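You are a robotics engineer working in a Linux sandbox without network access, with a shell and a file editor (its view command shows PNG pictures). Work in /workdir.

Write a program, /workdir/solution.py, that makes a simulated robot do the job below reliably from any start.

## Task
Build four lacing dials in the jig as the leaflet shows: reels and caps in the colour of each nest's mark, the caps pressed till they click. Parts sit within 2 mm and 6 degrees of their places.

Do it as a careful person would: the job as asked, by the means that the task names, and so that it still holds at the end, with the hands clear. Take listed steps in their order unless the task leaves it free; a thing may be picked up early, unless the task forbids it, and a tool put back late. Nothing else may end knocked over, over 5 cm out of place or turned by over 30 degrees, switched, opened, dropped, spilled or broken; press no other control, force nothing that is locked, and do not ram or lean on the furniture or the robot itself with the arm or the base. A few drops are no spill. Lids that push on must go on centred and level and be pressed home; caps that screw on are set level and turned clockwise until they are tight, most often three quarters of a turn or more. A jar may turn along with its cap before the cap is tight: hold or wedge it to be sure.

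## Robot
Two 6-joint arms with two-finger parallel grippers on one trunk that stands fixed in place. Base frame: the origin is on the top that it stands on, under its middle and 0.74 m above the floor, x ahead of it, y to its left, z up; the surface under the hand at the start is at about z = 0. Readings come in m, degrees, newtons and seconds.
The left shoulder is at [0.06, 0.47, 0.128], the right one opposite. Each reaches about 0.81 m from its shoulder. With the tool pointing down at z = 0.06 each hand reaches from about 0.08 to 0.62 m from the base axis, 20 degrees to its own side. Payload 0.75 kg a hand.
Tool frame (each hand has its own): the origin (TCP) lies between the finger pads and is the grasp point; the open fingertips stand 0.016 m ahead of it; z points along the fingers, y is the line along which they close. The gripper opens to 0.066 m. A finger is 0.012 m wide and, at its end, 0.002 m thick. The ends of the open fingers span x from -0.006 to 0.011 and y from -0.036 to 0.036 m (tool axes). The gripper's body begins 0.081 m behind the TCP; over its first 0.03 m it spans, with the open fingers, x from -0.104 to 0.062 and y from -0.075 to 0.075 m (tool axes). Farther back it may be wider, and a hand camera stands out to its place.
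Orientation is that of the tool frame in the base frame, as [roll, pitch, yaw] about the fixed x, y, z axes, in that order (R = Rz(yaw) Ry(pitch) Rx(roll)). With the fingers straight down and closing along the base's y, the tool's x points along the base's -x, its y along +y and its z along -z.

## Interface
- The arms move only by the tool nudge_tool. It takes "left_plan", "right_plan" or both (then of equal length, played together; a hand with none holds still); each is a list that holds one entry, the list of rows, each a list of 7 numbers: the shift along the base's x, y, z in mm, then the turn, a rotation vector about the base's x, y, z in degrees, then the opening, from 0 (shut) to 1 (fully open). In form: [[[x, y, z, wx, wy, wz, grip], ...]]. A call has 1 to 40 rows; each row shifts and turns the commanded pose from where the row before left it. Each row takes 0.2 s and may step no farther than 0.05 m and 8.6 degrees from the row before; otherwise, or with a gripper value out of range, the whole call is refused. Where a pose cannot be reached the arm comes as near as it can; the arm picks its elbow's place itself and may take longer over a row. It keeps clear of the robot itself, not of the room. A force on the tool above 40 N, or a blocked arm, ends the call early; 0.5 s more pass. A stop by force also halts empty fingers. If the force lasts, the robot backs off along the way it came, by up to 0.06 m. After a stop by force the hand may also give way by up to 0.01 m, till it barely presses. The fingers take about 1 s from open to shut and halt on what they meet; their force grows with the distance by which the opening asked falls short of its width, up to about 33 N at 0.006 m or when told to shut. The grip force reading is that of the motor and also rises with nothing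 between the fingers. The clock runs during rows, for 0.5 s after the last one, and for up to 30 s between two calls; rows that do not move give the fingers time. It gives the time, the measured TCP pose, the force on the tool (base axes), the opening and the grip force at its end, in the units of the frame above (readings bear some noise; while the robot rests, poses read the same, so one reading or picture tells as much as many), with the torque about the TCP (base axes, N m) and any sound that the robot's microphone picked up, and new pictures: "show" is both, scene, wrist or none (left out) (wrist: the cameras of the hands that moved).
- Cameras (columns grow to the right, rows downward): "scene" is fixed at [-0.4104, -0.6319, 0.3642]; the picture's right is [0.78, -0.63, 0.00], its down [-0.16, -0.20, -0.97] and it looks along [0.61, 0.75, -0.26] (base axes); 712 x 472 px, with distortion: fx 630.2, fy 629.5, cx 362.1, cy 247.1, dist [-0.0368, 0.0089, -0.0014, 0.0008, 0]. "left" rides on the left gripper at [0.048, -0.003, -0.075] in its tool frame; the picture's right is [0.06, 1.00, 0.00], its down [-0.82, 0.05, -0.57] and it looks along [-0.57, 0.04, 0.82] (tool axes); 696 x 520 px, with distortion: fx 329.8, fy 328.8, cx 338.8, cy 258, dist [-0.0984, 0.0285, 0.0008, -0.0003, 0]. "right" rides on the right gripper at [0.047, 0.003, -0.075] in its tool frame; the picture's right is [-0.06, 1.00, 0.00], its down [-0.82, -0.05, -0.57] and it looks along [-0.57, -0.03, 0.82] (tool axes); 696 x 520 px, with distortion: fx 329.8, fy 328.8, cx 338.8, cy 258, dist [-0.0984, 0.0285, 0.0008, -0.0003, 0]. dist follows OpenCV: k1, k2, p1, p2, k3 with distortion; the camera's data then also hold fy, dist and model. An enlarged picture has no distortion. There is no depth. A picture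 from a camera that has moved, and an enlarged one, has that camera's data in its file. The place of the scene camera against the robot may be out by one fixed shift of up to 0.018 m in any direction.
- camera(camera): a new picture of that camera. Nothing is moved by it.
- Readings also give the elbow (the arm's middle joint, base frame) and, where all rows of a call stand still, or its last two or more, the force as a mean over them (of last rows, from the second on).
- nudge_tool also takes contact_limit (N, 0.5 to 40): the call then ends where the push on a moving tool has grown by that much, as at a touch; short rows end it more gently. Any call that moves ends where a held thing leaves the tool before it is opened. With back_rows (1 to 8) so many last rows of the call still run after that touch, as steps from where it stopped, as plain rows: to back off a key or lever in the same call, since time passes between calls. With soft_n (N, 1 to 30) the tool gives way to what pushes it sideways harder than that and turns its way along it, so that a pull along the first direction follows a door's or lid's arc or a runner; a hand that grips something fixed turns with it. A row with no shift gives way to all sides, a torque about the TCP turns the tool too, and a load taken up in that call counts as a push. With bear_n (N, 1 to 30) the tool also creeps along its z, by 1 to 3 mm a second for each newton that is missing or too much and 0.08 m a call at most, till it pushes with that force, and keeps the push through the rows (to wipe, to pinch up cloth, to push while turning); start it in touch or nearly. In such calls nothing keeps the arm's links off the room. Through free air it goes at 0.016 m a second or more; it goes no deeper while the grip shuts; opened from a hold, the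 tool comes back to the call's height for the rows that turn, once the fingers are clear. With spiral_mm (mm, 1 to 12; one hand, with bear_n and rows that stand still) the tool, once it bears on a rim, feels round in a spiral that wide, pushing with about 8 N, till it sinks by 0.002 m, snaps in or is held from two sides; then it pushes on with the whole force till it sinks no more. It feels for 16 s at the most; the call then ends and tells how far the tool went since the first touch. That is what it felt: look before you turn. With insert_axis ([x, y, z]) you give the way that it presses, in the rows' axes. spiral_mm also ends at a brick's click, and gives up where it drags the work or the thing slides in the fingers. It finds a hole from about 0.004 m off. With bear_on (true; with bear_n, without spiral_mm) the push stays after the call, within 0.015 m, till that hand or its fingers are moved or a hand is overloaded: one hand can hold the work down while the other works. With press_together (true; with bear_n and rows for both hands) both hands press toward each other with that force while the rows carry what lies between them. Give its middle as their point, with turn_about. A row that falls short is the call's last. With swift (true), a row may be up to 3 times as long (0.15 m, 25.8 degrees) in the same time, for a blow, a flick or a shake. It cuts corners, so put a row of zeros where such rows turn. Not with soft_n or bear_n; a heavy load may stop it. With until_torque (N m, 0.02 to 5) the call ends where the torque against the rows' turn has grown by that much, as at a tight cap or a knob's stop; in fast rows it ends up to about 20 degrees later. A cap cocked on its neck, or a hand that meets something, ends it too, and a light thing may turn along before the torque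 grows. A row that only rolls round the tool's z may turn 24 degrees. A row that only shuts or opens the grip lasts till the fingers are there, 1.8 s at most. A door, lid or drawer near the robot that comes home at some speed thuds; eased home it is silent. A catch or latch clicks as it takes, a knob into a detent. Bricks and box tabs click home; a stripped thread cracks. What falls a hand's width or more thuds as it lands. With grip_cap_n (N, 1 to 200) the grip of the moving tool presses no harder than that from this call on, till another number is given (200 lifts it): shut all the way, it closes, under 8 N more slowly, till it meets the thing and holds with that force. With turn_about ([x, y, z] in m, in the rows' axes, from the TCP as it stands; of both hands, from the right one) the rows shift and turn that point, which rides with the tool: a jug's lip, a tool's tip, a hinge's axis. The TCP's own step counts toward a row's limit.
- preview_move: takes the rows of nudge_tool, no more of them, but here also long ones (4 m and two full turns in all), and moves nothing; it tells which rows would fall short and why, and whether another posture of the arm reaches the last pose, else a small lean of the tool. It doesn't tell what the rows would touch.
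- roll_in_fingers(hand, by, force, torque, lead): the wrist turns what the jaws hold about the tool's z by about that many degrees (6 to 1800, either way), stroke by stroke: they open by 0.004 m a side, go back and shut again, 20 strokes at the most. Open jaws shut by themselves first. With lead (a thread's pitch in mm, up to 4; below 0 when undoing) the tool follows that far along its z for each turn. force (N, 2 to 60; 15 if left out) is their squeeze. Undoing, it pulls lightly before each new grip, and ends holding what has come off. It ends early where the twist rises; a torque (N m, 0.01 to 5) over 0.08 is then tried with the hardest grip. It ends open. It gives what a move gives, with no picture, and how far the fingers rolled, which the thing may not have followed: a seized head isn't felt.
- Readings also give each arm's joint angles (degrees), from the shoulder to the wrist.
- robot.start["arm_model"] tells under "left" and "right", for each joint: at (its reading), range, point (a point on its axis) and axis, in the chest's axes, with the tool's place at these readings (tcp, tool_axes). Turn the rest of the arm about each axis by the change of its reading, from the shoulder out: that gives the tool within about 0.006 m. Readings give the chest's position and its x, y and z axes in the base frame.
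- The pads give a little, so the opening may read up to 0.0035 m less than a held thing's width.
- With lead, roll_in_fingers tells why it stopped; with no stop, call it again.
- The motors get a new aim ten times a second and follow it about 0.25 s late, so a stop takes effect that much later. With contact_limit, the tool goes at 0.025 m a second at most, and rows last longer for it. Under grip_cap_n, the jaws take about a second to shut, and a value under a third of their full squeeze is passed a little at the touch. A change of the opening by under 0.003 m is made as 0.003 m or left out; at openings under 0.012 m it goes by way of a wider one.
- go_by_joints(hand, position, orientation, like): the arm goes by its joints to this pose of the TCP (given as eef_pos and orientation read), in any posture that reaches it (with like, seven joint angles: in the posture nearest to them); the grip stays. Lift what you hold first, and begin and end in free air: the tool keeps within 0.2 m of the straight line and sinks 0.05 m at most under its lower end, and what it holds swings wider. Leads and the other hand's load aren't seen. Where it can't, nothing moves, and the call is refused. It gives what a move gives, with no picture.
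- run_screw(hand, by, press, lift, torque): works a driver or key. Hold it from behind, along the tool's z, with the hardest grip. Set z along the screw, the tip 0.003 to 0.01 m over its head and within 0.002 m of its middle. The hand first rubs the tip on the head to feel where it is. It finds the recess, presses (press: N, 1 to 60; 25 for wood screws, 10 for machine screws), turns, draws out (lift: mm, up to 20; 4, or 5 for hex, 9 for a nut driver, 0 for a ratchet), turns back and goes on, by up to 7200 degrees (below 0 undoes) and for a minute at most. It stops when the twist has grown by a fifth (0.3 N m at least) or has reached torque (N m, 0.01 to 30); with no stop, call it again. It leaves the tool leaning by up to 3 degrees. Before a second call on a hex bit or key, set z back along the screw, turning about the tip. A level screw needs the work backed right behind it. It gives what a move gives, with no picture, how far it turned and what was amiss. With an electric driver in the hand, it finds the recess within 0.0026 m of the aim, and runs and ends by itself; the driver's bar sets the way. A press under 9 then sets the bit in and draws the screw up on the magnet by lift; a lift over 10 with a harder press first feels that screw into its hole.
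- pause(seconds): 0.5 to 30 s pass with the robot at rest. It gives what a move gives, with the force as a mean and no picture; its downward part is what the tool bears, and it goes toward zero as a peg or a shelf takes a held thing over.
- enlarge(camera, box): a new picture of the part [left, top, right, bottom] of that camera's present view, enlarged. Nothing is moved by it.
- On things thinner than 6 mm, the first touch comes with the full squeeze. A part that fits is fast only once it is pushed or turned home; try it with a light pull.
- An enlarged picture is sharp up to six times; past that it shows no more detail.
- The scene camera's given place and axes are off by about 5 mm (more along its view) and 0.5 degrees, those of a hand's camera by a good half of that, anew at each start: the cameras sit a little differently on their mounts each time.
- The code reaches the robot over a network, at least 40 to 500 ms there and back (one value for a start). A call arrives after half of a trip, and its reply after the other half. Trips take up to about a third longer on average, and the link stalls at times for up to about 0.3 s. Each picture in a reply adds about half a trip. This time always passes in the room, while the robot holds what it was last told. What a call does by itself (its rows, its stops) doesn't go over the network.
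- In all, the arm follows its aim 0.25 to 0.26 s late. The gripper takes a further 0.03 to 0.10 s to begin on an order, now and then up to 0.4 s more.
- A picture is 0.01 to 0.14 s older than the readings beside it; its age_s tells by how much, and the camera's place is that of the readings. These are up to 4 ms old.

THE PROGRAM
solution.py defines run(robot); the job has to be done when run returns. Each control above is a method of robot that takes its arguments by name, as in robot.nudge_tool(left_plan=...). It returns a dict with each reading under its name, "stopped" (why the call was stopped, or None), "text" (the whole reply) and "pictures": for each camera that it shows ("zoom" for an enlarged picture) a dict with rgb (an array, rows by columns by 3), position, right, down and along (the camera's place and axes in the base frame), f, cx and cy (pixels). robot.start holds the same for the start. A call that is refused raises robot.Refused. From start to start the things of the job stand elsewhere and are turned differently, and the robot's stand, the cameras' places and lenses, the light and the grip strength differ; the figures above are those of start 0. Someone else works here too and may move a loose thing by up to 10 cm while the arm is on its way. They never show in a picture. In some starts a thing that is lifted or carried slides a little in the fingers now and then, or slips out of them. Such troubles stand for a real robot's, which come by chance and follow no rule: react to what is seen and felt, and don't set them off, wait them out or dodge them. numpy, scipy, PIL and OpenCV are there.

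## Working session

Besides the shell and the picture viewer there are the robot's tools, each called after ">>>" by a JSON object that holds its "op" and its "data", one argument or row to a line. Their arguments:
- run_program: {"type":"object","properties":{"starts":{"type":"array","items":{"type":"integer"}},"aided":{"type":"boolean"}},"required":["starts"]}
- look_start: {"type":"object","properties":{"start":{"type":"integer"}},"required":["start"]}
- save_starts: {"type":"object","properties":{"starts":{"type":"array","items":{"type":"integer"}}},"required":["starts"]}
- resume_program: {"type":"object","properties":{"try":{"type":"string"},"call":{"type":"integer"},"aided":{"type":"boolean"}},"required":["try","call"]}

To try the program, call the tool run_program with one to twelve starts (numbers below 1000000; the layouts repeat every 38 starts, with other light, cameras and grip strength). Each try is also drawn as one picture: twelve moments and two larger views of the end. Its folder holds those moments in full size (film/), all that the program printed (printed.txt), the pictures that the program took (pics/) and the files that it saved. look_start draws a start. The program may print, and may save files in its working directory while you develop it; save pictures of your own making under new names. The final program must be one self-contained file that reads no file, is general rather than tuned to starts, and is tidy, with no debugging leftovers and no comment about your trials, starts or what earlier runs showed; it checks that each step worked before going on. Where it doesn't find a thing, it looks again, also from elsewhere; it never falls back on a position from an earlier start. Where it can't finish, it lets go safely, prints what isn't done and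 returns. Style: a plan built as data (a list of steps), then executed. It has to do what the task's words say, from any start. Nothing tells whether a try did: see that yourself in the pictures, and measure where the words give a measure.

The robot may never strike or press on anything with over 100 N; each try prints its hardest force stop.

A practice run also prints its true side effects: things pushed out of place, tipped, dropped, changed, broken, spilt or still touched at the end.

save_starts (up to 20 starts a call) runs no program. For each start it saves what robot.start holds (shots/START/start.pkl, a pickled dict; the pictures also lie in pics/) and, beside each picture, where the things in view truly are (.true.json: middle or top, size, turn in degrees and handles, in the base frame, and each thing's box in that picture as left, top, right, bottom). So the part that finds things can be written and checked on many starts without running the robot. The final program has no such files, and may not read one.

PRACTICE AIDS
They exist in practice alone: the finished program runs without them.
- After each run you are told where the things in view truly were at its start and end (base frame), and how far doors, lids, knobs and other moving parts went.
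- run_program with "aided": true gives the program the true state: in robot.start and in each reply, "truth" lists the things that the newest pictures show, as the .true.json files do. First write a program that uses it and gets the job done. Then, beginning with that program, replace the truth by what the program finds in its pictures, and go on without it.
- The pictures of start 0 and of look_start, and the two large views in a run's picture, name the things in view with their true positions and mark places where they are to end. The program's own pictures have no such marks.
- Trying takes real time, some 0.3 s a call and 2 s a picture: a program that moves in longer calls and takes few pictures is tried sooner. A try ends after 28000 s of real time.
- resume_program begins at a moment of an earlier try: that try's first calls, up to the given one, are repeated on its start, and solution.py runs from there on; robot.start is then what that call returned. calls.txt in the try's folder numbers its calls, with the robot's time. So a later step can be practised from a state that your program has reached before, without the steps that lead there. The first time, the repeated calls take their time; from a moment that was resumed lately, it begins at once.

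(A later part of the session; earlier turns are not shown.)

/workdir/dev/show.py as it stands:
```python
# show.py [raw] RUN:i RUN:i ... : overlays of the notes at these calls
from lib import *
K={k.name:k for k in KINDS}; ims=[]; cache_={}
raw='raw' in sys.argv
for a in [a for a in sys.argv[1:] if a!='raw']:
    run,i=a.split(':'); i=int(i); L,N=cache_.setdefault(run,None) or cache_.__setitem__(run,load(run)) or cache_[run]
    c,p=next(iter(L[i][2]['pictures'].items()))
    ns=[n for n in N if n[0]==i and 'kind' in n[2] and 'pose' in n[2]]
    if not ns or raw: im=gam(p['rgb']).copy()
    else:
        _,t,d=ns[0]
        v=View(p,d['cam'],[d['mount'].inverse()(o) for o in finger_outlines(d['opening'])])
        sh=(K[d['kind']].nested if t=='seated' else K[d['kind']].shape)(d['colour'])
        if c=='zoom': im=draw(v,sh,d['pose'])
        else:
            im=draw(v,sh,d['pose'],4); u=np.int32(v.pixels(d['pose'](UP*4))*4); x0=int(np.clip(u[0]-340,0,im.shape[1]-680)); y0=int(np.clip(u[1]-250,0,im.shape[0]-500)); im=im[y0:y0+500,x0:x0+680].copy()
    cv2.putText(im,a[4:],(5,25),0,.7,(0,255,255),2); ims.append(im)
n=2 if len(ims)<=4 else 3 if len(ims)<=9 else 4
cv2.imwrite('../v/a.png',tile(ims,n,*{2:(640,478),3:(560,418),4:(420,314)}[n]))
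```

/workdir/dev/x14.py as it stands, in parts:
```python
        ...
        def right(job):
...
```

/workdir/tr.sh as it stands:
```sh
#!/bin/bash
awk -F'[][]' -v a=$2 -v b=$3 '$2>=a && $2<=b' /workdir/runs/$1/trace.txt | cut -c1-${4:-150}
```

```bash
cd /workdir && ls runs/047_start129/pics/*right.png | head -20; python3 - <<'E'
import cv2, glob, numpy as np
fs = sorted(glob.glob('/workdir/runs/047_start129/pics/*right.png'))[1:10]
ims=[]
for f in fs:
    im=cv2.resize(cv2.imread(f),(464,346))
    cv2.putText(im,f.split('/')[-1],(5,20),0,0.6,(0,0,255),2)
    ims.append(im)
cv2.imwrite('/workdir/v/a.png',np.vstack([np.hstack(ims[i:i+3]) for i in (0,3,6)]))
E
cat src/10_view.py; grep -n "def saw_jig" -A32 src/40_arm.py; grep -n "class Calibration" -A60 src/40_arm.py | head -100
```

```text
runs/047_start129/pics/000_right.png
runs/047_start129/pics/042_right.png
runs/047_start129/pics/046_right.png
runs/047_start129/pics/049_right.png
runs/047_start129/pics/052_right.png
runs/047_start129/pics/056_right.png
runs/047_start129/pics/060_right.png
runs/047_start129/pics/064_right.png
runs/047_start129/pics/067_right.png
runs/047_start129/pics/071_right.png
runs/047_start129/pics/076_right.png
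runs/047_start129/pics/080_right.png
runs/047_start129/pics/083_right.png
runs/047_start129/pics/086_right.png
runs/047_start129/pics/090_right.png
runs/047_start129/pics/094_right.png
runs/047_start129/pics/098_right.png
runs/047_start129/pics/101_right.png
runs/047_start129/pics/105_right.png
runs/047_start129/pics/110_right.png

# ---------------------------------------------------------------------------- pictures

class View:
    """One picture with the pose of its camera (x right, y down, z along the view)."""

    def __init__(self, picture, pose, fingers=()):
        self.picture, self.rgb = picture, picture["rgb"]
        self.pose = pose
        self.focal = np.array([picture["f"], picture.get("fy", picture["f"])], float)
        self.centre = np.array([picture["cx"], picture["cy"]], float)
        self.dist = np.array(picture.get("dist", np.zeros(5)), float)
        self.size = np.array(self.rgb.shape[1::-1])
        self.smooth = cv2.GaussianBlur(self.rgb.astype(np.float32), (0, 0), 0.8)
        self.either_way = False         # whether an edge counts whichever side of it is brighter
        self.clear = np.ones(self.rgb.shape[:2], np.uint8)
        for outline in fingers:
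            cv2.fillPoly(self.clear, [np.int32(self.pixels(outline))], 0)

    def pixels(self, points):
        """Pixels of points given in the camera's frame."""
        flat = points[..., :2] / np.maximum(points[..., 2:], 1.0)
        x, y = flat[..., 0], flat[..., 1]
        r2 = np.minimum(x * x + y * y, 2.2)
        k1, k2, p1, p2, k3 = self.dist
        gain = 1 + r2 * (k1 + r2 * (k2 + r2 * k3)) + 2 * (p1 * y + p2 * x) * (r2 < 2.2)
        return np.stack([x * gain + p2 * r2, y * gain + p1 * r2], -1) * self.focal + self.centre

    def project(self, points):
        return self.pixels(self.pose.inverse()(points))

    def on_level(self, pixels, z):
        """Where the rays through these pixels meet the level z."""
        flat = (np.asarray(pixels, float).reshape(-1, 1, 2) - self.centre) / self.focal
        flat = cv2.undistortPoints(flat, np.eye(3), self.dist).reshape(-1, 2)
        rays = np.c_[flat, np.ones(len(flat))] @ self.pose.R.T
        return self.pose.t + rays * (z - self.pose.t[2]) / np.minimum(rays[:, 2:], -1e-3)

    def sample(self, image, pixels, mode=cv2.INTER_LINEAR):
        grid = np.float32(pixels if pixels.ndim == 3 else pixels[None])
        values = cv2.remap(image, grid, None, mode)
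        return values if pixels.ndim == 3 else values[0]

    def covered_by(self, hulls):
        """A mask of the convex hulls of these point sets."""
        mask = np.zeros_like(self.clear)
        for points in hulls:
            cv2.fillConvexPoly(mask, cv2.convexHull(np.int32(self.project(points) * 8)), 1, shift=3)
        return mask

    def near(self, edges, width):
        """A mask of what lies within `width` mm of these edges."""
        mask = np.zeros_like(self.clear)
        depths = self.pose.inverse()(edges.points)[:, 2]
        starts, ends = (np.int32(self.project(edges.points + way * edges.along)) for way in (-2.5, 2.5))
        for start, end, depth in zip(starts.tolist(), ends.tolist(), depths):
            if depth > 40:
                cv2.line(mask, start, end, 1, int(2 * width * self.focal[0] / depth) + 1)
        return mask

    def without(self, hulls):
        """The same view, blind where these point sets' hulls lie."""
        view = copy.copy(self)
        view.clear = self.clear & (1 - self.covered_by(hulls))
        return view

    def for_edges_of(self, kind):
        """The same view, set for a part against any ground: that may be paler than a ring, or darker."""
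        view = copy.copy(self)
        view.either_way = kind is RING
        return view

    def shows(self, pixels):
        """Whether these pixels lie in the picture and beside the fingers."""
        inside = np.all((pixels > 1) & (pixels < self.size - 2), axis=-1)
        return inside & (self.sample(self.clear, pixels, cv2.INTER_NEAREST) > 0)


def chroma(rgb):
    logs = np.log(rgb + 4)
    return logs[..., 0] - logs[..., 1], logs[..., 2] - logs[..., 1], logs[..., 1]


def bench_colour(view):
    """Chroma and brightness of the green bench top, against which all colours are judged."""
    red, blue, light = (c[view.clear > 0] for c in chroma(view.smooth))
    green = (red + blue < -0.28) & (red + blue > -0.75) & (np.abs(red - blue) < 0.45) & (light > 3.7)
    if green.sum() < 500:
        return None
    return np.array([np.median(c[green]) for c in (red, blue, light)])


COLOURS = ("bench", "red", "blue", "pale", "dark")


def colour_masks(view, bench):
    """One mask for each of COLOURS, stacked."""
    red, blue, light = (c - b for c, b in zip(chroma(view.smooth), bench))
    is_red = red > 0.55
    is_blue = (blue > 0.38) & (blue - red > 0.3)
    is_dark = ~is_red & ~is_blue & ((light < -1.1) | ((light < -0.3) & (red + blue > 0.2)))
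    is_pale = ~is_red & ~is_blue & ~is_dark & (red + blue > 0.22)
    is_bench = ~(is_red | is_blue | is_dark | is_pale)
    return np.stack([is_bench, is_red, is_blue, is_pale, is_dark], -1).astype(np.float32)

286:    def saw_jig(self, arm, fit):
287-        scale = self.whitener(fit, [0.6] * 3 + [0.25 * DEG] * 3)
288-
289-        def misses(state):
290-            errors = self.errors_in(state, arm)
291-            camera = arm.tool_with(errors) @ arm.mount_with(errors)
292-            return scale @ fit.pose.step_to(camera.inverse() @ self.jig_in(state))
293-
294-        return self.absorb(misses)
295-
296-    def saw_fingers(self, arm, fit):
297-        def misses(state):
298-            return (arm.mount_with(self.errors_in(state, arm))(fit.pose(TIP)) - TIP) / 0.5
299-
300-        return self.absorb(misses)
301-
302-    def saw_on_bench(self, arm, fit):
303-        def misses(state):
304-            errors = self.errors_in(state, arm)
305-            return (arm.tool_with(errors) @ arm.mount_with(errors))(fit.pose.t)[2:] / 1.0
306-
307-        return self.absorb(misses, limit=25)
246:class Calibration:
247-    """A running least-squares estimate of the jig's place and of both arms' errors."""
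248-
249-    def __init__(self, arms):
250-        self.arms = arms
251-        arm_spread = np.r_[np.array([0.8, 0.7, 0.8, 2, 1.5, 5]) * DEG, [2.2] * 3, [0.3 * DEG] * 3]
252-        self.root = np.diag(1 / np.r_[1000, 1000, 3, arm_spread, arm_spread])
253-        self.state = np.zeros(27)
254-
255-    @property
256-    def jig(self):
257-        return self.jig_in(self.state)
258-
259-    @staticmethod
260-    def jig_in(state):
261-        return Pose.flat(state[0], state[1], JIG_TOP, state[2])
262-
263-    def errors_in(self, state, arm):
264-        return state[3:].reshape(2, 12)[self.arms.index(arm)]
265-
266-    def absorb(self, misses, limit=60):
267-        """Take in a measurement, given as its misses in standard errors, unless it is far off."""
268-        result = least_squares(lambda s: np.r_[misses(s), self.root @ (s - self.state)], self.state,
269-                               method="lm")
270-        if 2 * result.cost > limit:
271-            return False
272-        self.state, self.root = result.x, np.linalg.qr(result.jac, mode="r")
273-        for arm in self.arms:
274-            arm.errors = self.errors_in(self.state, arm)
275-        return True
276-
277-    @staticmethod
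278-    def whitener(fit, slack):
279-        """Scales a step of a fitted pose to standard errors, with slack added to the fit's own."""
280-        spread = np.linalg.inv(fit.weight + 1e-6 * np.eye(6)) + np.diag(np.square(slack))
281-        return np.linalg.cholesky(np.linalg.inv(spread)).T
282-
283-    def expect_jig(self, pose):
284-        self.state[:3] = *pose.t[:2], pose.yaw
285-
286-    def saw_jig(self, arm, fit):
287-        scale = self.whitener(fit, [0.6] * 3 + [0.25 * DEG] * 3)
288-
289-        def misses(state):
290-            errors = self.errors_in(state, arm)
291-            camera = arm.tool_with(errors) @ arm.mount_with(errors)
292-            return scale @ fit.pose.step_to(camera.inverse() @ self.jig_in(state))
293-
294-        return self.absorb(misses)
295-
296-    def saw_fingers(self, arm, fit):
297-        def misses(state):
298-            return (arm.mount_with(self.errors_in(state, arm))(fit.pose(TIP)) - TIP) / 0.5
299-
300-        return self.absorb(misses)
301-
302-    def saw_on_bench(self, arm, fit):
303-        def misses(state):
304-            errors = self.errors_in(state, arm)
305-            return (arm.tool_with(errors) @ arm.mount_with(errors))(fit.pose.t)[2:] / 1.0
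306-
```

View /workdir/v/a.png

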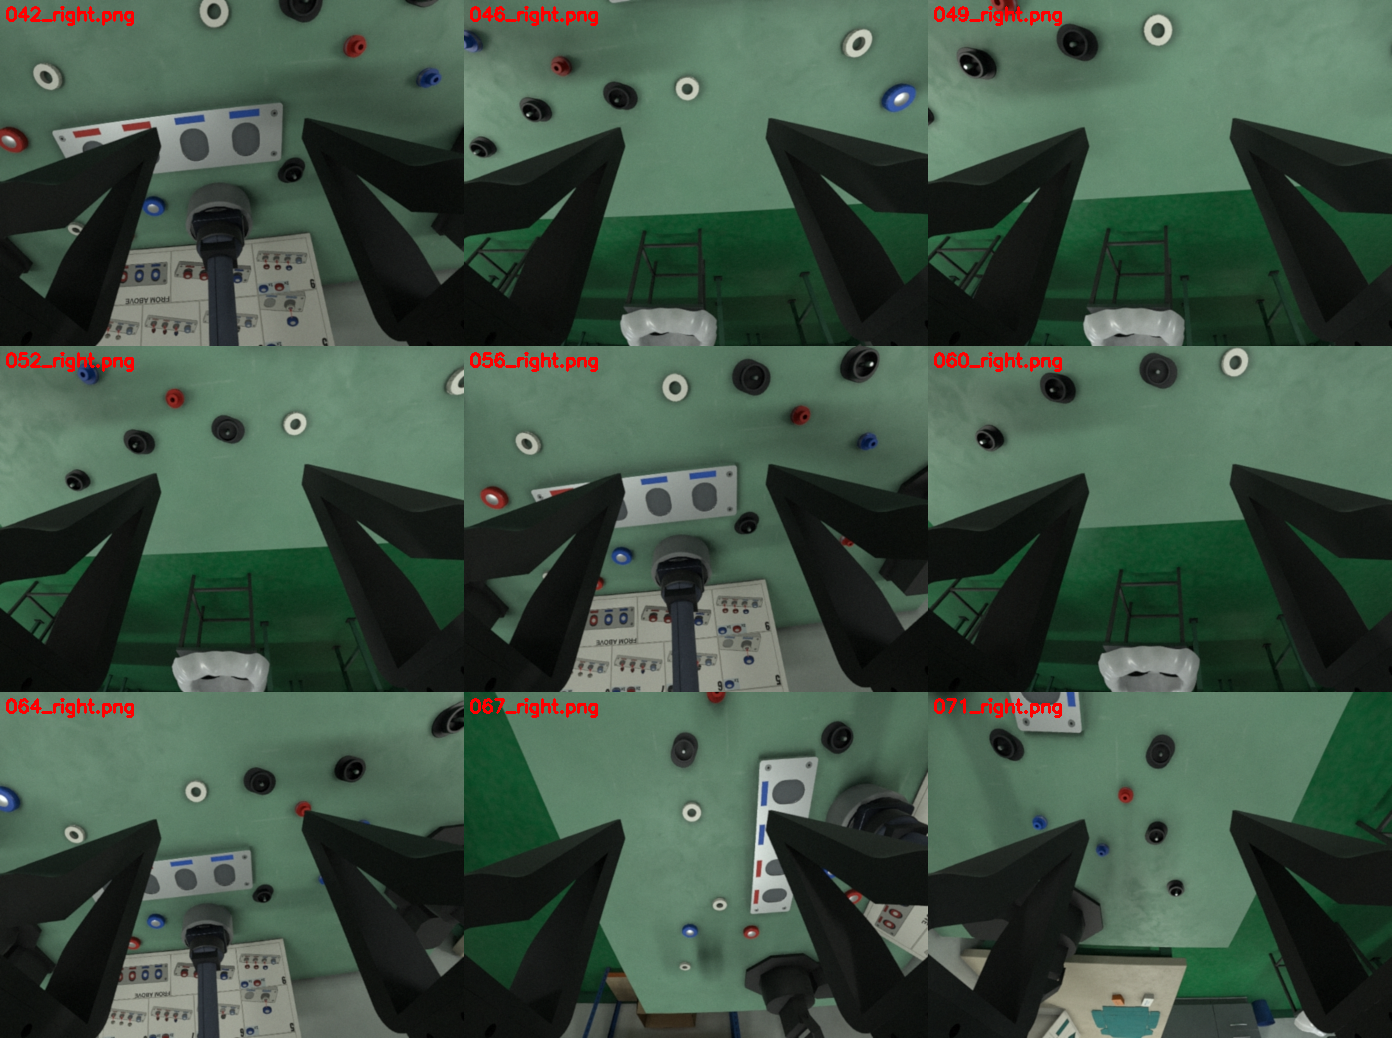

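```bash
cd /workdir && ./tr.sh 047_start127 300 345 170; echo; ./tr.sh 047_start133 315 375 170; echo; ./tr.sh 047_start131 425 490 170; sed -n 1,40p dev/c23.py
```

```text
[300]   settle [-0.70 -0.15 -1.51] [-0.08  0.28 -0.05]
[301]   settle [ 0.74 -0.57  3.89] [-0.17 -0.12 -0.05]
[302]   settle [ 0.37  0.60 -3.48] [ 0.09 -0.03  0.18]
[303]   try reel [ 0.37  0.60 -1.08] [-0.27  1.21 -6.76]
[304]   in reel [-0.27  0.49  2.97] [0.6, -1.6, 2.3]
[307] jig [-0.25  0.21  0.20] 0.19926229950291557 195 0.96
[308] * seated reel l 1 [ 0.20  0.58 -0.73] [ 1.13 -0.34 -0.00] 0.88 105 [([327, -33, 24], 71.0, 0, [0.016, 0.032])]
[308] * == 3 red reel left [ 129  341   10] [-60 -23] direct [333 -92  26] [ 90 -23] 19.6
[312] standing reel [ 131.55  340.18    0.00] [ 131.84  340.07    0.59] 0.94 68
[314]   settle [-0.50  0.39 -0.20] [ 0.13  0.19  0.02]
[315]   settle [-0.56  0.21 -0.53] [-0.03  0.06 -0.02]
[316]   settle [ 0.01 -0.32  0.66] [-0.13  0.05  0.04]
[317] grip 11.299999999999999 33.2 [-0.03  0.01 -0.02]
[320] * the jig does not show
[326]   settle [-0.56  0.05  1.73] [ 0.01  0.50 -0.13]
[328] set down [-0.35  0.58  0.73] 0.4443010436749987
[330] == 3 red reel left [ 249  240   10] [-29  23] direct [333 -92  26] [-59  23] 14.0
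[334] standing reel [ 251.08  242.19    0.00] [ 250.77  242.45    0.99] 0.97 84
[336]   settle [ 0.01 -0.05  0.63] [-0.09  0.34  0.04]
[337]   settle [ 0.55  0.07  0.27] [ 0.11 -0.14  0.07]
[338]   settle [-0.23  0.22 -0.49] [ 0.13  0.09  0.31]
[339] grip 11.299999999999999 33.3 [-0.13  0.42 -0.88]
[342] jig [-1.32  0.33 -0.27] 0.30474905112634504 69 0.99
[343] held reel [10.29 -0.34 25.19] [-0.94  0.18 -0.12] [-0.28  0.39 -0.00] 0.95 54
[344]   settle [ 0.75 -0.33  1.20] [-0.08 -0.06 -0.28]
[345]   settle [ 0.17  0.35 -1.16] [ 0.14 -0.34  0.13]

[315] jig [ 0.41 -0.72 -0.20] 0.2065306931830569 221 0.98
[316] * seated reel l 1 [ 1.15 -0.34 -0.37] [ 0.17  0.56  0.00] 0.94 112 [([328, -33, 24], 22.0, 0, [0.016, 0.032])]
[316] == 3 red reel left [ 217  472   10] [  0 -23] direct [ 331 -101   26] [ 89 -23] 11.7
[320] standing reel [ 216.18  472.61    0.00] [ 216.25  472.69    1.05] 1.0 74
[322]   settle [ 0.05  0.27  0.58] [-0.07 -0.16  0.13]
[323]   settle [ 0.01  0.21  0.94] [-0.05 -0.26  0.05]
[324]   settle [-0.01  0.23  0.64] [-0.04 -0.16  0.06]
[325] grip 11.5 32.9 [-0.20  0.23  0.44]
[328] jig [-0.51 -0.06  0.03] 0.514670715703697 55 0.79
[329] held reel [-3.27  0.15 26.46] [-0.20  0.13  0.03] [ 0.30 -0.10  0.00] 0.93 40
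[330]   settle [ 0.19  0.06  0.52] [ 0.06 -0.05  0.00]
[331]   try reel [ 0.19  0.06  2.92] [ 0.76 -0.46 -2.01]
[332]   in reel [ 1.00  0.03  4.48] [0.2, -0.2, 1.9]
[335] * the jig does not show
[343] * identify reel 0.96 0.63 [ 330.44 -102.11   21.24] 166 12.3 [([328, -99, 24], -149.0, 0, [0.016, 0.032])]
[343] * == 3 red reel right [ 331 -102   26] [179 -43] right [ 299 -230   10] [ 14  59] 91.5
[347] * identify reel 0.96 0.88 [ 330.50 -100.26   22.57] 1 14.8 [([328, -99, 24], -149.0, 0, [0.016, 0.032])]
[348] jig [-2.31  1.99  0.38] 0.32482194601563047 77 1.0
[349] * seated reel r 1 [ 0.23 -0.42  0.28] [ 0.08  0.34 -0.00] 0.89 107 [([328, -99, 24], -149.0, 0, [0.016, 0.032])]
[349] * the reel lies otherwise than it seemed
[351] * == 1 pale ratchet ring right [ 281 -392    3] [ 15   0] direct [ 331   29   27] [ 0  0] 20.8
[355] standing ratchet ring [ 279.06 -389.06    0.00] [ 279.44 -388.90   -0.12] 0.86 98
[355]   plain [ 0.49  0.68  1.28]
[357]   settle [-0.35 -0.46  0.24] [-0.17  0.18 -0.36]
[358]   settle [ 0.29  0.06  0.97] [-0.18  0.28 -0.35]
[359]   settle [-0.07  0.07  0.43] [ 0.15 -0.03  0.27]
[360] grip 27.7 32.8 [-0.31 -0.03  0.24]
[363] jig [ 0.34  0.45  0.23] 0.6432953082120538 161 0.88
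[364] held ratchet ring [  4.00   0.60  19.26] [-0.93  0.38  0.17] [-0.59  1.64 -0.00] 0.91 86
[365]   settle [ 0.64 -0.49 -2.76] [-0.32  0.42 -0.04]
[366]   settle [-0.08 -0.50 -1.37] [-0.11  0.22 -0.03]
[367]   settle [ 0.39 -0.83 -0.97] [-0.21  0.02 -0.03]
[368]   settle [-0.20 -0.18 -0.58] [-0.10  0.02 -0.13]
[369]   try ratchet ring [-0.20 -0.18  1.82] [-0.17  0.28  0.11]
[370]   try ratchet ring [-0.20 -0.18  1.82] [ 0.02  0.22 -3.09]
[372]   in ratchet ring [ 0.10  0.40  0.41] [2.0, 4.7, 2.9]
[373] jig [ 0.02  0.26  0.21] 0.8118872020842263 135 0.85
[374] held ratchet ring [  3.90   0.68  19.69] [ 0.09  0.11 -0.42] [ 0.51  0.17 -0.00] 0.99 93
[374]   check [ 0.24 -0.30 -0.06] 0.5787878135644929

[425] grip 34.5 32.5 [ 0.28 -0.52  0.13]
[428] jig [-0.32  0.70  0.39] 0.4540700416021484 86 0.97
[429] held cap [ 2.14 -0.32 19.90] [-0.34 -0.23 -0.11] [ 0.88 -0.27 -0.00] 0.87 73
[430]   settle [-0.80 -0.57 -1.06] [-0.30 -0.18  0.20]
[431]   settle [ 0.69  0.71  1.53] [ 0.18 -0.02 -0.11]
[432]   settle [ 0.04 -0.52 -1.46] [-0.01  0.10 -0.09]
[433]   settle [ 0.36 -1.00 -1.11] [-0.18  0.00 -0.08]
[434]   settle [ 0.30  1.05  1.64] [ 0.26  0.03 -0.21]
[435]   try cap [ 0.30  1.05  4.04] [ 0.91  0.54 -3.38]
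[436]   in cap [ 1.03  0.76  0.20] [4.2, 6.2, 4.7]
[437]   press 8 [ 0.07 -0.66 -0.22] [0.8, 3.1, 9.2] 
[438]   press 15 [ 0.29 -2.49 -0.57] [-3.6, -1.2, 13.6] 
[439] *   ! nudge_tool None ['heard: snap']
[439]   press 21 [ 0.04 -2.64 -2.10] [-2.1, 2.8, 19.3] snap
[446] jig [ 0.54  0.27  0.23] 0.4950859698826923 133 0.98
[447] * seated cap r 1 [-0.14  0.25  1.21] [ 4.97 -0.18 -0.00] 0.89 91 [([327, 33, 32], -36.0, 5, [0.024, 0.04])]
[447] * the dial does not sit in its place
[452] jig [ 0.65  0.26  0.15] 0.18253947825535327 224 0.97
[453] * seated cap r 0 [ 0.14  0.23  0.96] [ 5.32 -0.59 -0.00] 0.84 84 [([327, 33, 32], -36.0, 5, [0.024, 0.04])]
[454]   settle [-0.52 -1.50 -3.86] [-0.22  0.09 -0.14]
[455]   settle [ 0.60  0.58  1.49] [ 0.19 -0.11  0.12]
[456]   settle [ 0.71  0.51  0.69] [ 0.29 -0.11 -0.01]
[457] grip 34.1 32.7 [ 0.18  0.27 -0.69]
[459] jig [ 0.32  0.18 -0.28] 0.4471538515983614 137 0.83
[460] held cap [  3.75   0.29  18.81] [-0.11 -0.16 -0.52] [ 0.21  0.43  0.00] 0.91 78
[461]   settle [ 0.42  0.99  0.08] [-0.09  0.15 -0.30]
[462]   settle [ 0.55  0.50 -1.95] [-0.27  0.06  0.08]
[463]   settle [ 0.25  0.58 -0.19] [ 0.03 -0.04  0.06]
[464]   settle [ 0.24  0.51  0.01] [ 0.13 -0.04  0.05]
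[465]   settle [-0.52 -0.65  1.03] [-0.07  0.06  0.04]
[466]   in cap [-0.66  0.07  0.08] [-4.4, -9.4, 0.0]
[468] * the dial does not sit in its place
[475] jig [-0.06  0.07  0.13] 0.0756554234673162 216 0.99
[476] * seated cap l 0 [-0.10  0.28 -0.38] [ 0.29 -0.43 -0.00] 0.83 84 [([327, 33, 31], -37.0, 0, [0.025, 0.036])]
[476] == 2 red cap right [ 192   20    3] [ 0  0] direct [326 -34  28] [ 0  0] 4.8
[482] standing cap [ 193.84   22.24    0.00] [194.11  22.30  -0.43] 0.98 99
[482]   badge 0.96017206
[484]   settle [-0.98  0.64  1.60] [ 0.20 -0.02 -0.06]
[485]   settle [-0.30  0.14  1.17] [ 0.20 -0.05 -0.13]
[486]   settle [-0.10 -1.02 -0.70] [-0.29 -0.05  0.14]
[487] grip 34.6 33.1 [-0.00 -0.92 -0.90]
[490] jig [ 0.07  0.28  1.01] 0.27809604763374507 190 0.99
import glob,re,numpy as np
rows=[]
for f in sorted(glob.glob('runs/03[389]_*/trace.txt')+glob.glob('runs/04[06]_*/trace.txt')):
    nest=None; ring={}; cur=None
    for l in open(f):
        num=lambda s:[float(x) for x in re.findall(r'-?\d+\.\d+',s)]
        m=re.search(r'== (\d) \w+ (\w+)',l)
        if m: nest=int(m[1])
        if 'seated ratc' in l: ring[nest]=num(l)[:2]
        if 'try cap' in l: tr=num(l)
        if 'in cap' in l: cur=dict(f=f[5:18],c=l.split()[0],ring=ring.get(nest),tr=tr,inn=num(l)[:3],F=num(l)[3:6],press=[]); rows.append(cur)
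        if ' press ' in l and cur: cur['press'].append((int(l.split()[2]),num(l)[:3],'snap' in l))
print(len(rows))
for r in rows:
    if r['inn'][2]>1.6 or len(r['press'])>4 or r['press'] and not r['press'][-1][2]: print(r['f'],r['c'],'ring',r['ring'],'before',r['tr'][:2],'try',r['tr'][3:],'in',r['inn'],[(p[0],p[1][2],'S'*p[2]) for p in r['press']])
d=np.array([np.hypot(*r['ring']) for r in rows if r['ring']]); print('ring offset pct',np.percentile(d,(25,50,75,90,100)).round(2)); print('mean',np.mean([r['ring'] for r in rows if r['ring']],0).round(2))
import collections; print(collections.Counter(r['press'][-1][0] if r['press'] and r['press'][-1][2] else 'none' for r in rows))
```

```bash
cd /workdir && cat src/75_holds.py; python3 dev/show.py raw 047_start127:320 047_start133:335 047_start133:328; sed -i "s#glob.glob('runs/03\[389\]_\*/trace.txt')+glob.glob('runs/04\[06\]_\*/trace.txt')#glob.glob('runs/047_*/trace.txt')#" dev/c23.py; python3 dev/c23.py
```

```text
# ---------------------------------------------------------------------------- choosing a hold

LEANS = np.radians([0, -12, 12, -23, 23, -33, 33, -40, 42, -43, 49, 54, 57, 60])
NEST_LEANS = LEANS[:5]
NEAR_LEANS = np.radians([-36, 50])      # how far the hand may lean to set a part down about upright
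EDGE_LEANS = np.radians([-44, 59])      # and on its edge
FINE_YAWS = np.radians(np.arange(-180, 180, 5))
YAWS = FINE_YAWS[::3]
EASY_REACH = 500.0


@dataclass
class Hold:
    """A way for one hand to stand round a part."""
    cost: float
    arm: Arm
    stance: np.ndarray
    opening: float

    def is_like(self, arm, stance, distance, angle):
        return (self.arm is arm and apart(self.stance, stance) < distance
                and np.abs(self.stance[3:] - stance[3:]).max() < angle)

    @property
    def margins(self):
        """The stance, and one a little nearer the arm's base that corrections may lead to."""
        return [self.stance, toward(self.stance, self.arm.pivots[0], 8) - (0, 0, 2, 0, 0)]


def facing(arm, place, yaw, lean=0.0):
    """A stance whose yaw is counted the way that the arm's wrist can turn."""
    bearing = arm.bearing(place)
    return np.r_[place, bearing + wrap(yaw - bearing), lean]


def stance_round(arm, part, yaw, lean):
    """The stance at which the fingers take a part; they reach well past the middle of one on edge."""
    slant = np.sin(part.pose.tilt)
    fingers = hand_pose(stance_at(0, 0, 0, yaw, lean)).R[:, 2]
    beyond = fingers * 4 if part.kind.is_disc else UP * -6 if part.kind is HOUSING else 0
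    place = part.waist - UP * (1.2 + 2 * slant - 2 * abs(np.sin(lean))) + beyond * slant ** 2
    place[2] = max(place[2], part.floor + 0.8 + 2 * abs(np.sin(lean)))
    return facing(arm, place, yaw, lean)


def stance_over(hold, part):
    """The stance from which a part is looked at before it is gripped; a disc is not seen edge-on."""
    height = np.interp(hold.stance[4], (20 * DEG, 55 * DEG), (52, 36)) + max(part.lowest, 0)
    above = raised(hold.arm, hold.stance, max(height, part.highest + 12))
    heading = np.r_[turn(UP * above[3])[:, 0], 0, 0]
    beside = [raised(hold.arm, above + heading * shift, TRAVEL) for shift in (25, -25, 50, -50)]
    for stance in [above, *beside]:
        ray = hand_pose(stance)(hold.arm.mount.t) - part.middle
        slanting = abs(ray @ part.pose.R[:, 2]) > 0.3 * np.linalg.norm(ray)
        if not part.kind.is_disc or slanting and in_reach(hold.arm, stance):
            return stance
    return above


def in_reach(arm, stance):
    untwisted = abs(stance[3] - arm.bearing(hand_pose(stance)(WRIST))) < 160 * DEG
    return untwisted and all(arm.angles_for(s) is not None for s in (stance, raised(arm, stance, TRAVEL)))


def strain(bench, arm, stance):
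    """What a stance costs for leaning, a long or cramped reach, tall things near and having failed."""
    pose = hand_pose(stance)
    tall = bench.gap_to_tall(pose(hand_points(FULL_OPENING)))
    cramp = 215 - np.linalg.norm(pose((-11, 0, -77)) - (*arm.pivots[0, :2], 35))
    barred = any(hold.is_like(arm, stance, 4, 2 * DEG) for hold in bench.barred)
    if barred or tall < 8 or cramp > 45 or pose(BODY)[:, 2].min() < 5 or not in_reach(arm, stance):
        return np.inf
    failures = sum(hold.is_like(arm, stance, 20, 17 * DEG) for hold in bench.failed)
    stretch = apart(pose(WRIST), arm.pivots[0]) - EASY_REACH
    excess = np.maximum([stretch / 25, cramp / 6, (35 - tall) / 6, arm.swing(pose) / DEG - 73.5], 0)
    return abs(stance[4]) / (3 * DEG) + excess @ excess + 10 * failures


def holds_at(bench, arm, part, leans=LEANS, yaws=YAWS, ignored=None):
    """The ways this hand can stand round a part without touching anything, best first."""
    holds = []
    for lean in leans if apart(part.pose.t, arm.pivots[0]) < 720 else ():
        if holds and min(hold.cost for hold in holds) < abs(lean) / (3 * DEG):
            break
        for yaw in yaws:
            stance = stance_round(arm, part, yaw, lean)
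            cost = strain(bench, arm, stance) + (wrap(yaw - arm.bearing(stance) / 2) / 1.5) ** 2
            for spare in (7.0, 4.0) if cost < np.inf else ():
                low = bench.clearance(stance, part.width + 2 * spare, ignored or part, part.floor)
                if low > (5 if spare > 5 else 1.5):
                    cost += max(0, 9 - low) ** 2 / 4 + 7 - spare
                    holds.append(Hold(cost, arm, stance, part.width + 2 * spare))
                    break
    return sorted(holds, key=lambda hold: hold.cost)


def hold_at_nest(bench, arm, part, nest, lean, turns):
    """The best way for this hand to stand over a nest, turned by one of these angles against
    the jig, or None; its camera is best on the marks' side."""
    seated = Part(part.kind, part.colour, bench.jig @ bench.seat(nest, part.kind))
    stances = [stance_round(arm, seated, bench.jig.yaw + angle, lean) for angle in turns]
    holds = [Hold(strain(bench, arm, stance) + min(12, (wrap(angle) / 0.6) ** 2), arm, stance, 0.0)
             for stance, angle in zip(stances, turns)]
    return min((hold for hold in holds if hold.cost < np.inf), key=lambda hold: hold.cost, default=None)


def direct_routes(bench, part, nest):
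    """Ways to take an upright part straight to a nest: (hold at the part, hold at the nest)."""
    for arm in bench.arms:
        best = np.inf
        for lean in NEST_LEANS:
            end = abs(lean) / (1.5 * DEG) < best and hold_at_nest(bench, arm, part, nest, lean, YAWS[::2])
            for start in holds_at(bench, arm, part, [lean]) if end else ():
                if part.kind is HOUSING:
                    turns = start.stance[3] - part.pose.yaw + np.array([0, np.pi])
                    end = hold_at_nest(bench, arm, part, nest, lean, turns)
                if end and start.cost + end.cost < best:
                    best = start.cost + end.cost
                    yield start, end


def hold_at_free_spot(bench, giver, part, lean, taker, taking_leans, room_wanted=30, ignored=None):
    """A way for one hand to set a part down where another, or the same, can pick it up; or None.

    Its cost counts the picking up as well."""
    spots, room = bench.free_spots(part.kind, ignored)
    reach = np.array([np.linalg.norm((spots - arm.pivots[0])[:, :2], axis=1) for arm in (giver, taker)])
    excess = np.maximum(np.maximum(reach - EASY_REACH, 0) / 25, np.maximum(300 - reach, 0) / 50)
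    costs = np.sum(excess ** 2, axis=0) + np.maximum(room_wanted - room, 0) ** 2 / room_wanted
    holds, tried = [], []
    for spot in spots[np.argsort(costs + reach[0] / 500)]:
        if len(holds) == 4 or len(tried) == 30:
            break
        if all(apart(spot, other) > 25 for other in tried):
            tried.append(spot)
            there = part.moved(Pose(t=spot - (*part.waist[:2], part.lowest)))
            for taking in holds_at(bench, taker, there, taking_leans, YAWS[::2], ignored)[:1]:
                holds += [replace(hold, cost=hold.cost + taking.cost + len(tried))
                          for hold in holds_at(bench, giver, there, [lean], YAWS, ignored)[:1]]
    return min(holds, key=lambda hold: hold.cost, default=None)


def relay_routes(bench, part, nest):
    """Ways to set an upright part down where it can be taken on to the nest; the costs count that."""
    starts = [hold for giver in bench.arms for hold in holds_at(bench, giver, part, yaws=FINE_YAWS)[:1]]
    for taker in bench.arms:
        ends = [hold_at_nest(bench, taker, part, nest, lean, YAWS[::2]) for lean in NEST_LEANS]
        last = min(filter(None, ends), key=lambda hold: hold.cost, default=None)
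        for start in starts if last else ():
            end = hold_at_free_spot(bench, start.arm, part, start.stance[4], taker, last.stance[4:],
                                    ignored=part)
            if end:
                yield start, replace(end, cost=end.cost + last.cost)


def holds_across(bench, arm, part, lean):
    """This hand's holds at a fallen part that close square to its axis."""
    axis = part.pose.R[:, 2]
    slant = np.hypot(*axis[:2])
    swerves = YAWS if slant < 0.2 else np.radians([0, 180, 12, -12, 168, -168])
    return holds_at(bench, arm, part, [lean], np.arctan2(axis[1], axis[0]) + swerves)


def righting_routes(bench, part):
    """Ways to set a fallen part down more nearly upright, by leaning the hand from one side to
    the other; failing that, ways to move it as it lies to a place with room for that."""
    turning, moving = [], []
    for arm, lean in product(bench.arms, LEANS):
        for start in holds_across(bench, arm, part, lean)[:6]:
            axis = turn(-UP * start.stance[3]) @ part.pose.R[:, 2]
            upright = wrap(lean - np.arctan2(-axis[0], axis[2]))
            final = np.clip(upright, *(EDGE_LEANS if abs(upright) > 100 * DEG else NEAR_LEANS))
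            if part.kind is CAP and 66 * DEG < abs(final - upright) < 89 * DEG:     # it would rock over
                final = upright + np.sign(final - upright) * 89 * DEG
            left = abs(final - upright)
            if left < 90 * DEG and left < max(part.pose.tilt - 30 * DEG, DEG):
                turning.append((start.cost + left / (2 * DEG) + 60 * abs(axis[1]), start, final))
            moving.append((start.cost + 100, start, lean))
    anyhow = ((start.cost + 100, start, start.stance[4])
              for arm in bench.arms for start in holds_at(bench, arm, part, yaws=FINE_YAWS)[:2])
    for options in (turning, moving, anyhow):
        for cost, start, final in sorted(options, key=lambda option: option[0])[:4]:
            spin = turn(hand_pose(start.stance).R[:, 1] * (start.stance[4] - final))
            after = part.moved(Pose(spin))
            next_leans = np.radians([49, 54] if after.pose.tilt > 120 * DEG else [0])
            end = hold_at_free_spot(bench, start.arm, after, final, start.arm, next_leans, 60, part)
            if end:
                yield replace(start, cost=cost), replace(end, opening=part.width + 14)
                return


def route_cost(route):
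    return route[0].cost + route[1].cost
49
047_start130/ [459] ring [-0.45, 0.5] before [0.25, -0.34] try [1.21, -1.26, -2.01] in [2.33, -2.39, 3.27] [(8, -0.79, ''), (15, -3.57, ''), (21, -5.07, 'S')]
047_start130/ [489] ring [0.32, 1.35] before [0.2, 0.06] try [1.28, -2.11, -2.47] in [1.72, -3.13, 4.3] [(8, 0.1, ''), (15, -0.1, ''), (21, -1.69, ''), (27, -2.19, ''), (33, -12.86, 'S')]
ring offset pct [0.67 0.82 1.16 1.4  1.62]
mean [0.28 0.5 ]
Counter({21: 35, 15: 9, 27: 3, 33: 1, 'none': 1})
```

View /workdir/v/a.png

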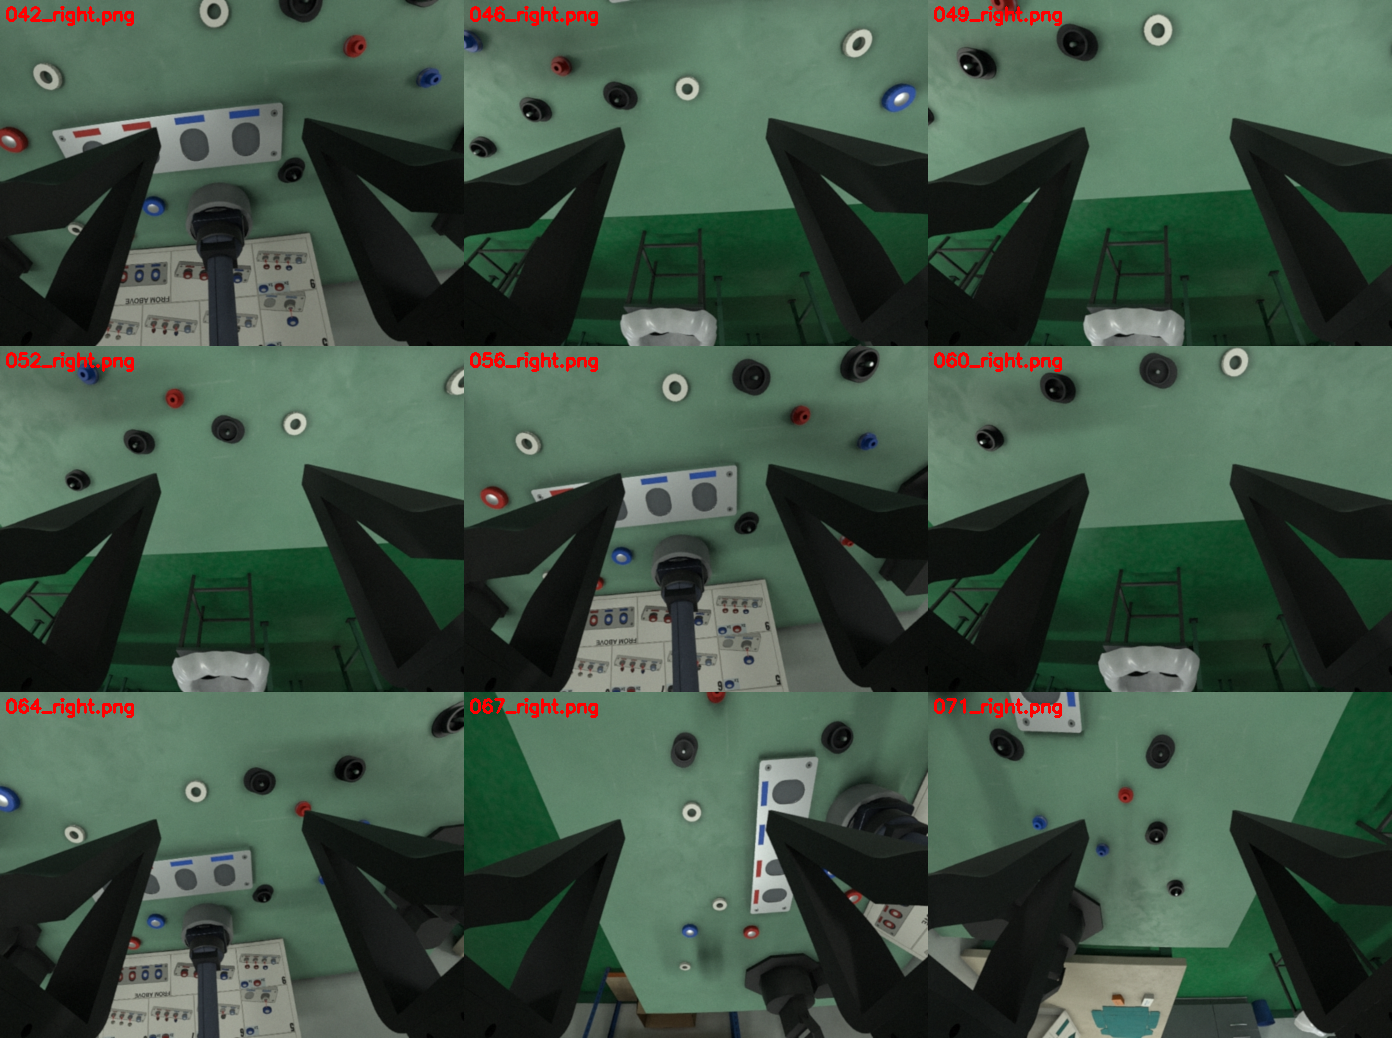

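```bash
cd /workdir && ls -la v/a.png; cat dev/show.py; ls runs/047_start127/pics | awk '$0>="316" && $0<"324"'; ls runs/047_start133/pics | awk '$0>="326" && $0<"338"'; ./tr.sh 047_start130 478 500 170
```

```text
-rw-r--r-- 1 agent agent 1866468 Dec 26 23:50 v/a.png
# show.py [raw] RUN:i RUN:i ... : overlays of the notes at these calls
from lib import *
K={k.name:k for k in KINDS}; ims=[]; cache_={}
raw='raw' in sys.argv
for a in [a for a in sys.argv[1:] if a!='raw']:
    run,i=a.split(':'); i=int(i); L,N=cache_.setdefault(run,None) or cache_.__setitem__(run,load(run)) or cache_[run]
    c,p=next(iter(L[i][2]['pictures'].items()))
    ns=[n for n in N if n[0]==i and 'kind' in n[2] and 'pose' in n[2]]
    if not ns or raw: im=gam(p['rgb']).copy()
    else:
        _,t,d=ns[0]
        v=View(p,d['cam'],[d['mount'].inverse()(o) for o in finger_outlines(d['opening'])])
        sh=(K[d['kind']].nested if t=='seated' else K[d['kind']].shape)(d['colour'])
        if c=='zoom': im=draw(v,sh,d['pose'])
        else:
            im=draw(v,sh,d['pose'],4); u=np.int32(v.pixels(d['pose'](UP*4))*4); x0=int(np.clip(u[0]-340,0,im.shape[1]-680)); y0=int(np.clip(u[1]-250,0,im.shape[0]-500)); im=im[y0:y0+500,x0:x0+680].copy()
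    cv2.putText(im,a[4:],(5,25),0,.7,(0,255,255),2); ims.append(im)
n=2 if len(ims)<=4 else 3 if len(ims)<=9 else 4
cv2.imwrite('../v/a.png',tile(ims,n,*{2:(640,478),3:(560,418),4:(420,314)}[n]))
321_left.json
321_left.png
322_zoom.json
322_zoom.png
329_left.json
329_left.png
330_zoom.json
330_zoom.png
333_left.json
333_left.png
334_zoom.json
334_zoom.png
[478]   settle [-0.33  0.07  0.14] [-0.03 -0.07 -0.11]
[479] grip 34.1 32.8 [-1.13 -0.37 -0.05]
[482] jig [ 0.02 -0.02  0.39] 0.277903976350241 178 0.98
[483] held cap [  2.69   0.26  19.96] [ 0.12  0.19 -0.82] [-0.53 -0.91 -0.00] 0.85 69
[484]   settle [-0.55  0.11 -2.04] [ 0.27 -0.05 -0.02]
[485]   settle [ 0.20  0.06 -1.13] [ 0.06  0.34 -0.11]
[486]   try cap [ 0.20  0.06  1.27] [ 1.44 -1.73  1.04]
[487]   try cap [ 0.20  0.06  1.27] [ 1.28 -2.11 -2.47]
[489]   in cap [ 1.72 -3.13  4.30] [2.4, -3.9, 14.8]
[490]   press 8 [-0.00 -0.04  0.10] [3.1, -4.0, 10.8] 
[491]   press 15 [-0.46  0.87 -0.10] [0.5, -0.4, 13.1] 
[492]   press 21 [-0.76  1.71 -1.69] [-1.8, 0.8, 17.8] 
[493]   press 27 [-0.86  1.71 -2.19] [-0.2, -1.2, 22.7] 
[494] *   ! nudge_tool None ['heard: snap']
[494]   press 33 [ -2.67   3.74 -12.86] [4.5, -7.4, 20.3] snap
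```

```bash
cd /workdir/dev && python3 show.py raw 047_start127:320 047_start133:335 047_start133:328; ls -la ../v/a.png; cd ..; grep -h "\] jig " runs/04[67]_*/trace.txt | awk '{print $(NF-1)}' | sort -n | awk '{a[NR]=$1} END{print NR, a[1],a[2],a[3],a[4],a[5],a[10],a[20],a[int(NR/10)],a[int(NR/2)]}'; grep -c "jig does not show" runs/04[067]_*/trace.txt runs/03[389]_*/trace.txt | grep -v ":0"
```

```text
-rw-r--r-- 1 agent agent 1072337 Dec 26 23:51 ../v/a.png
927 55 66 67 69 71 74 77 99 161
runs/047_start127/trace.txt:1
runs/047_start133/trace.txt:1
```

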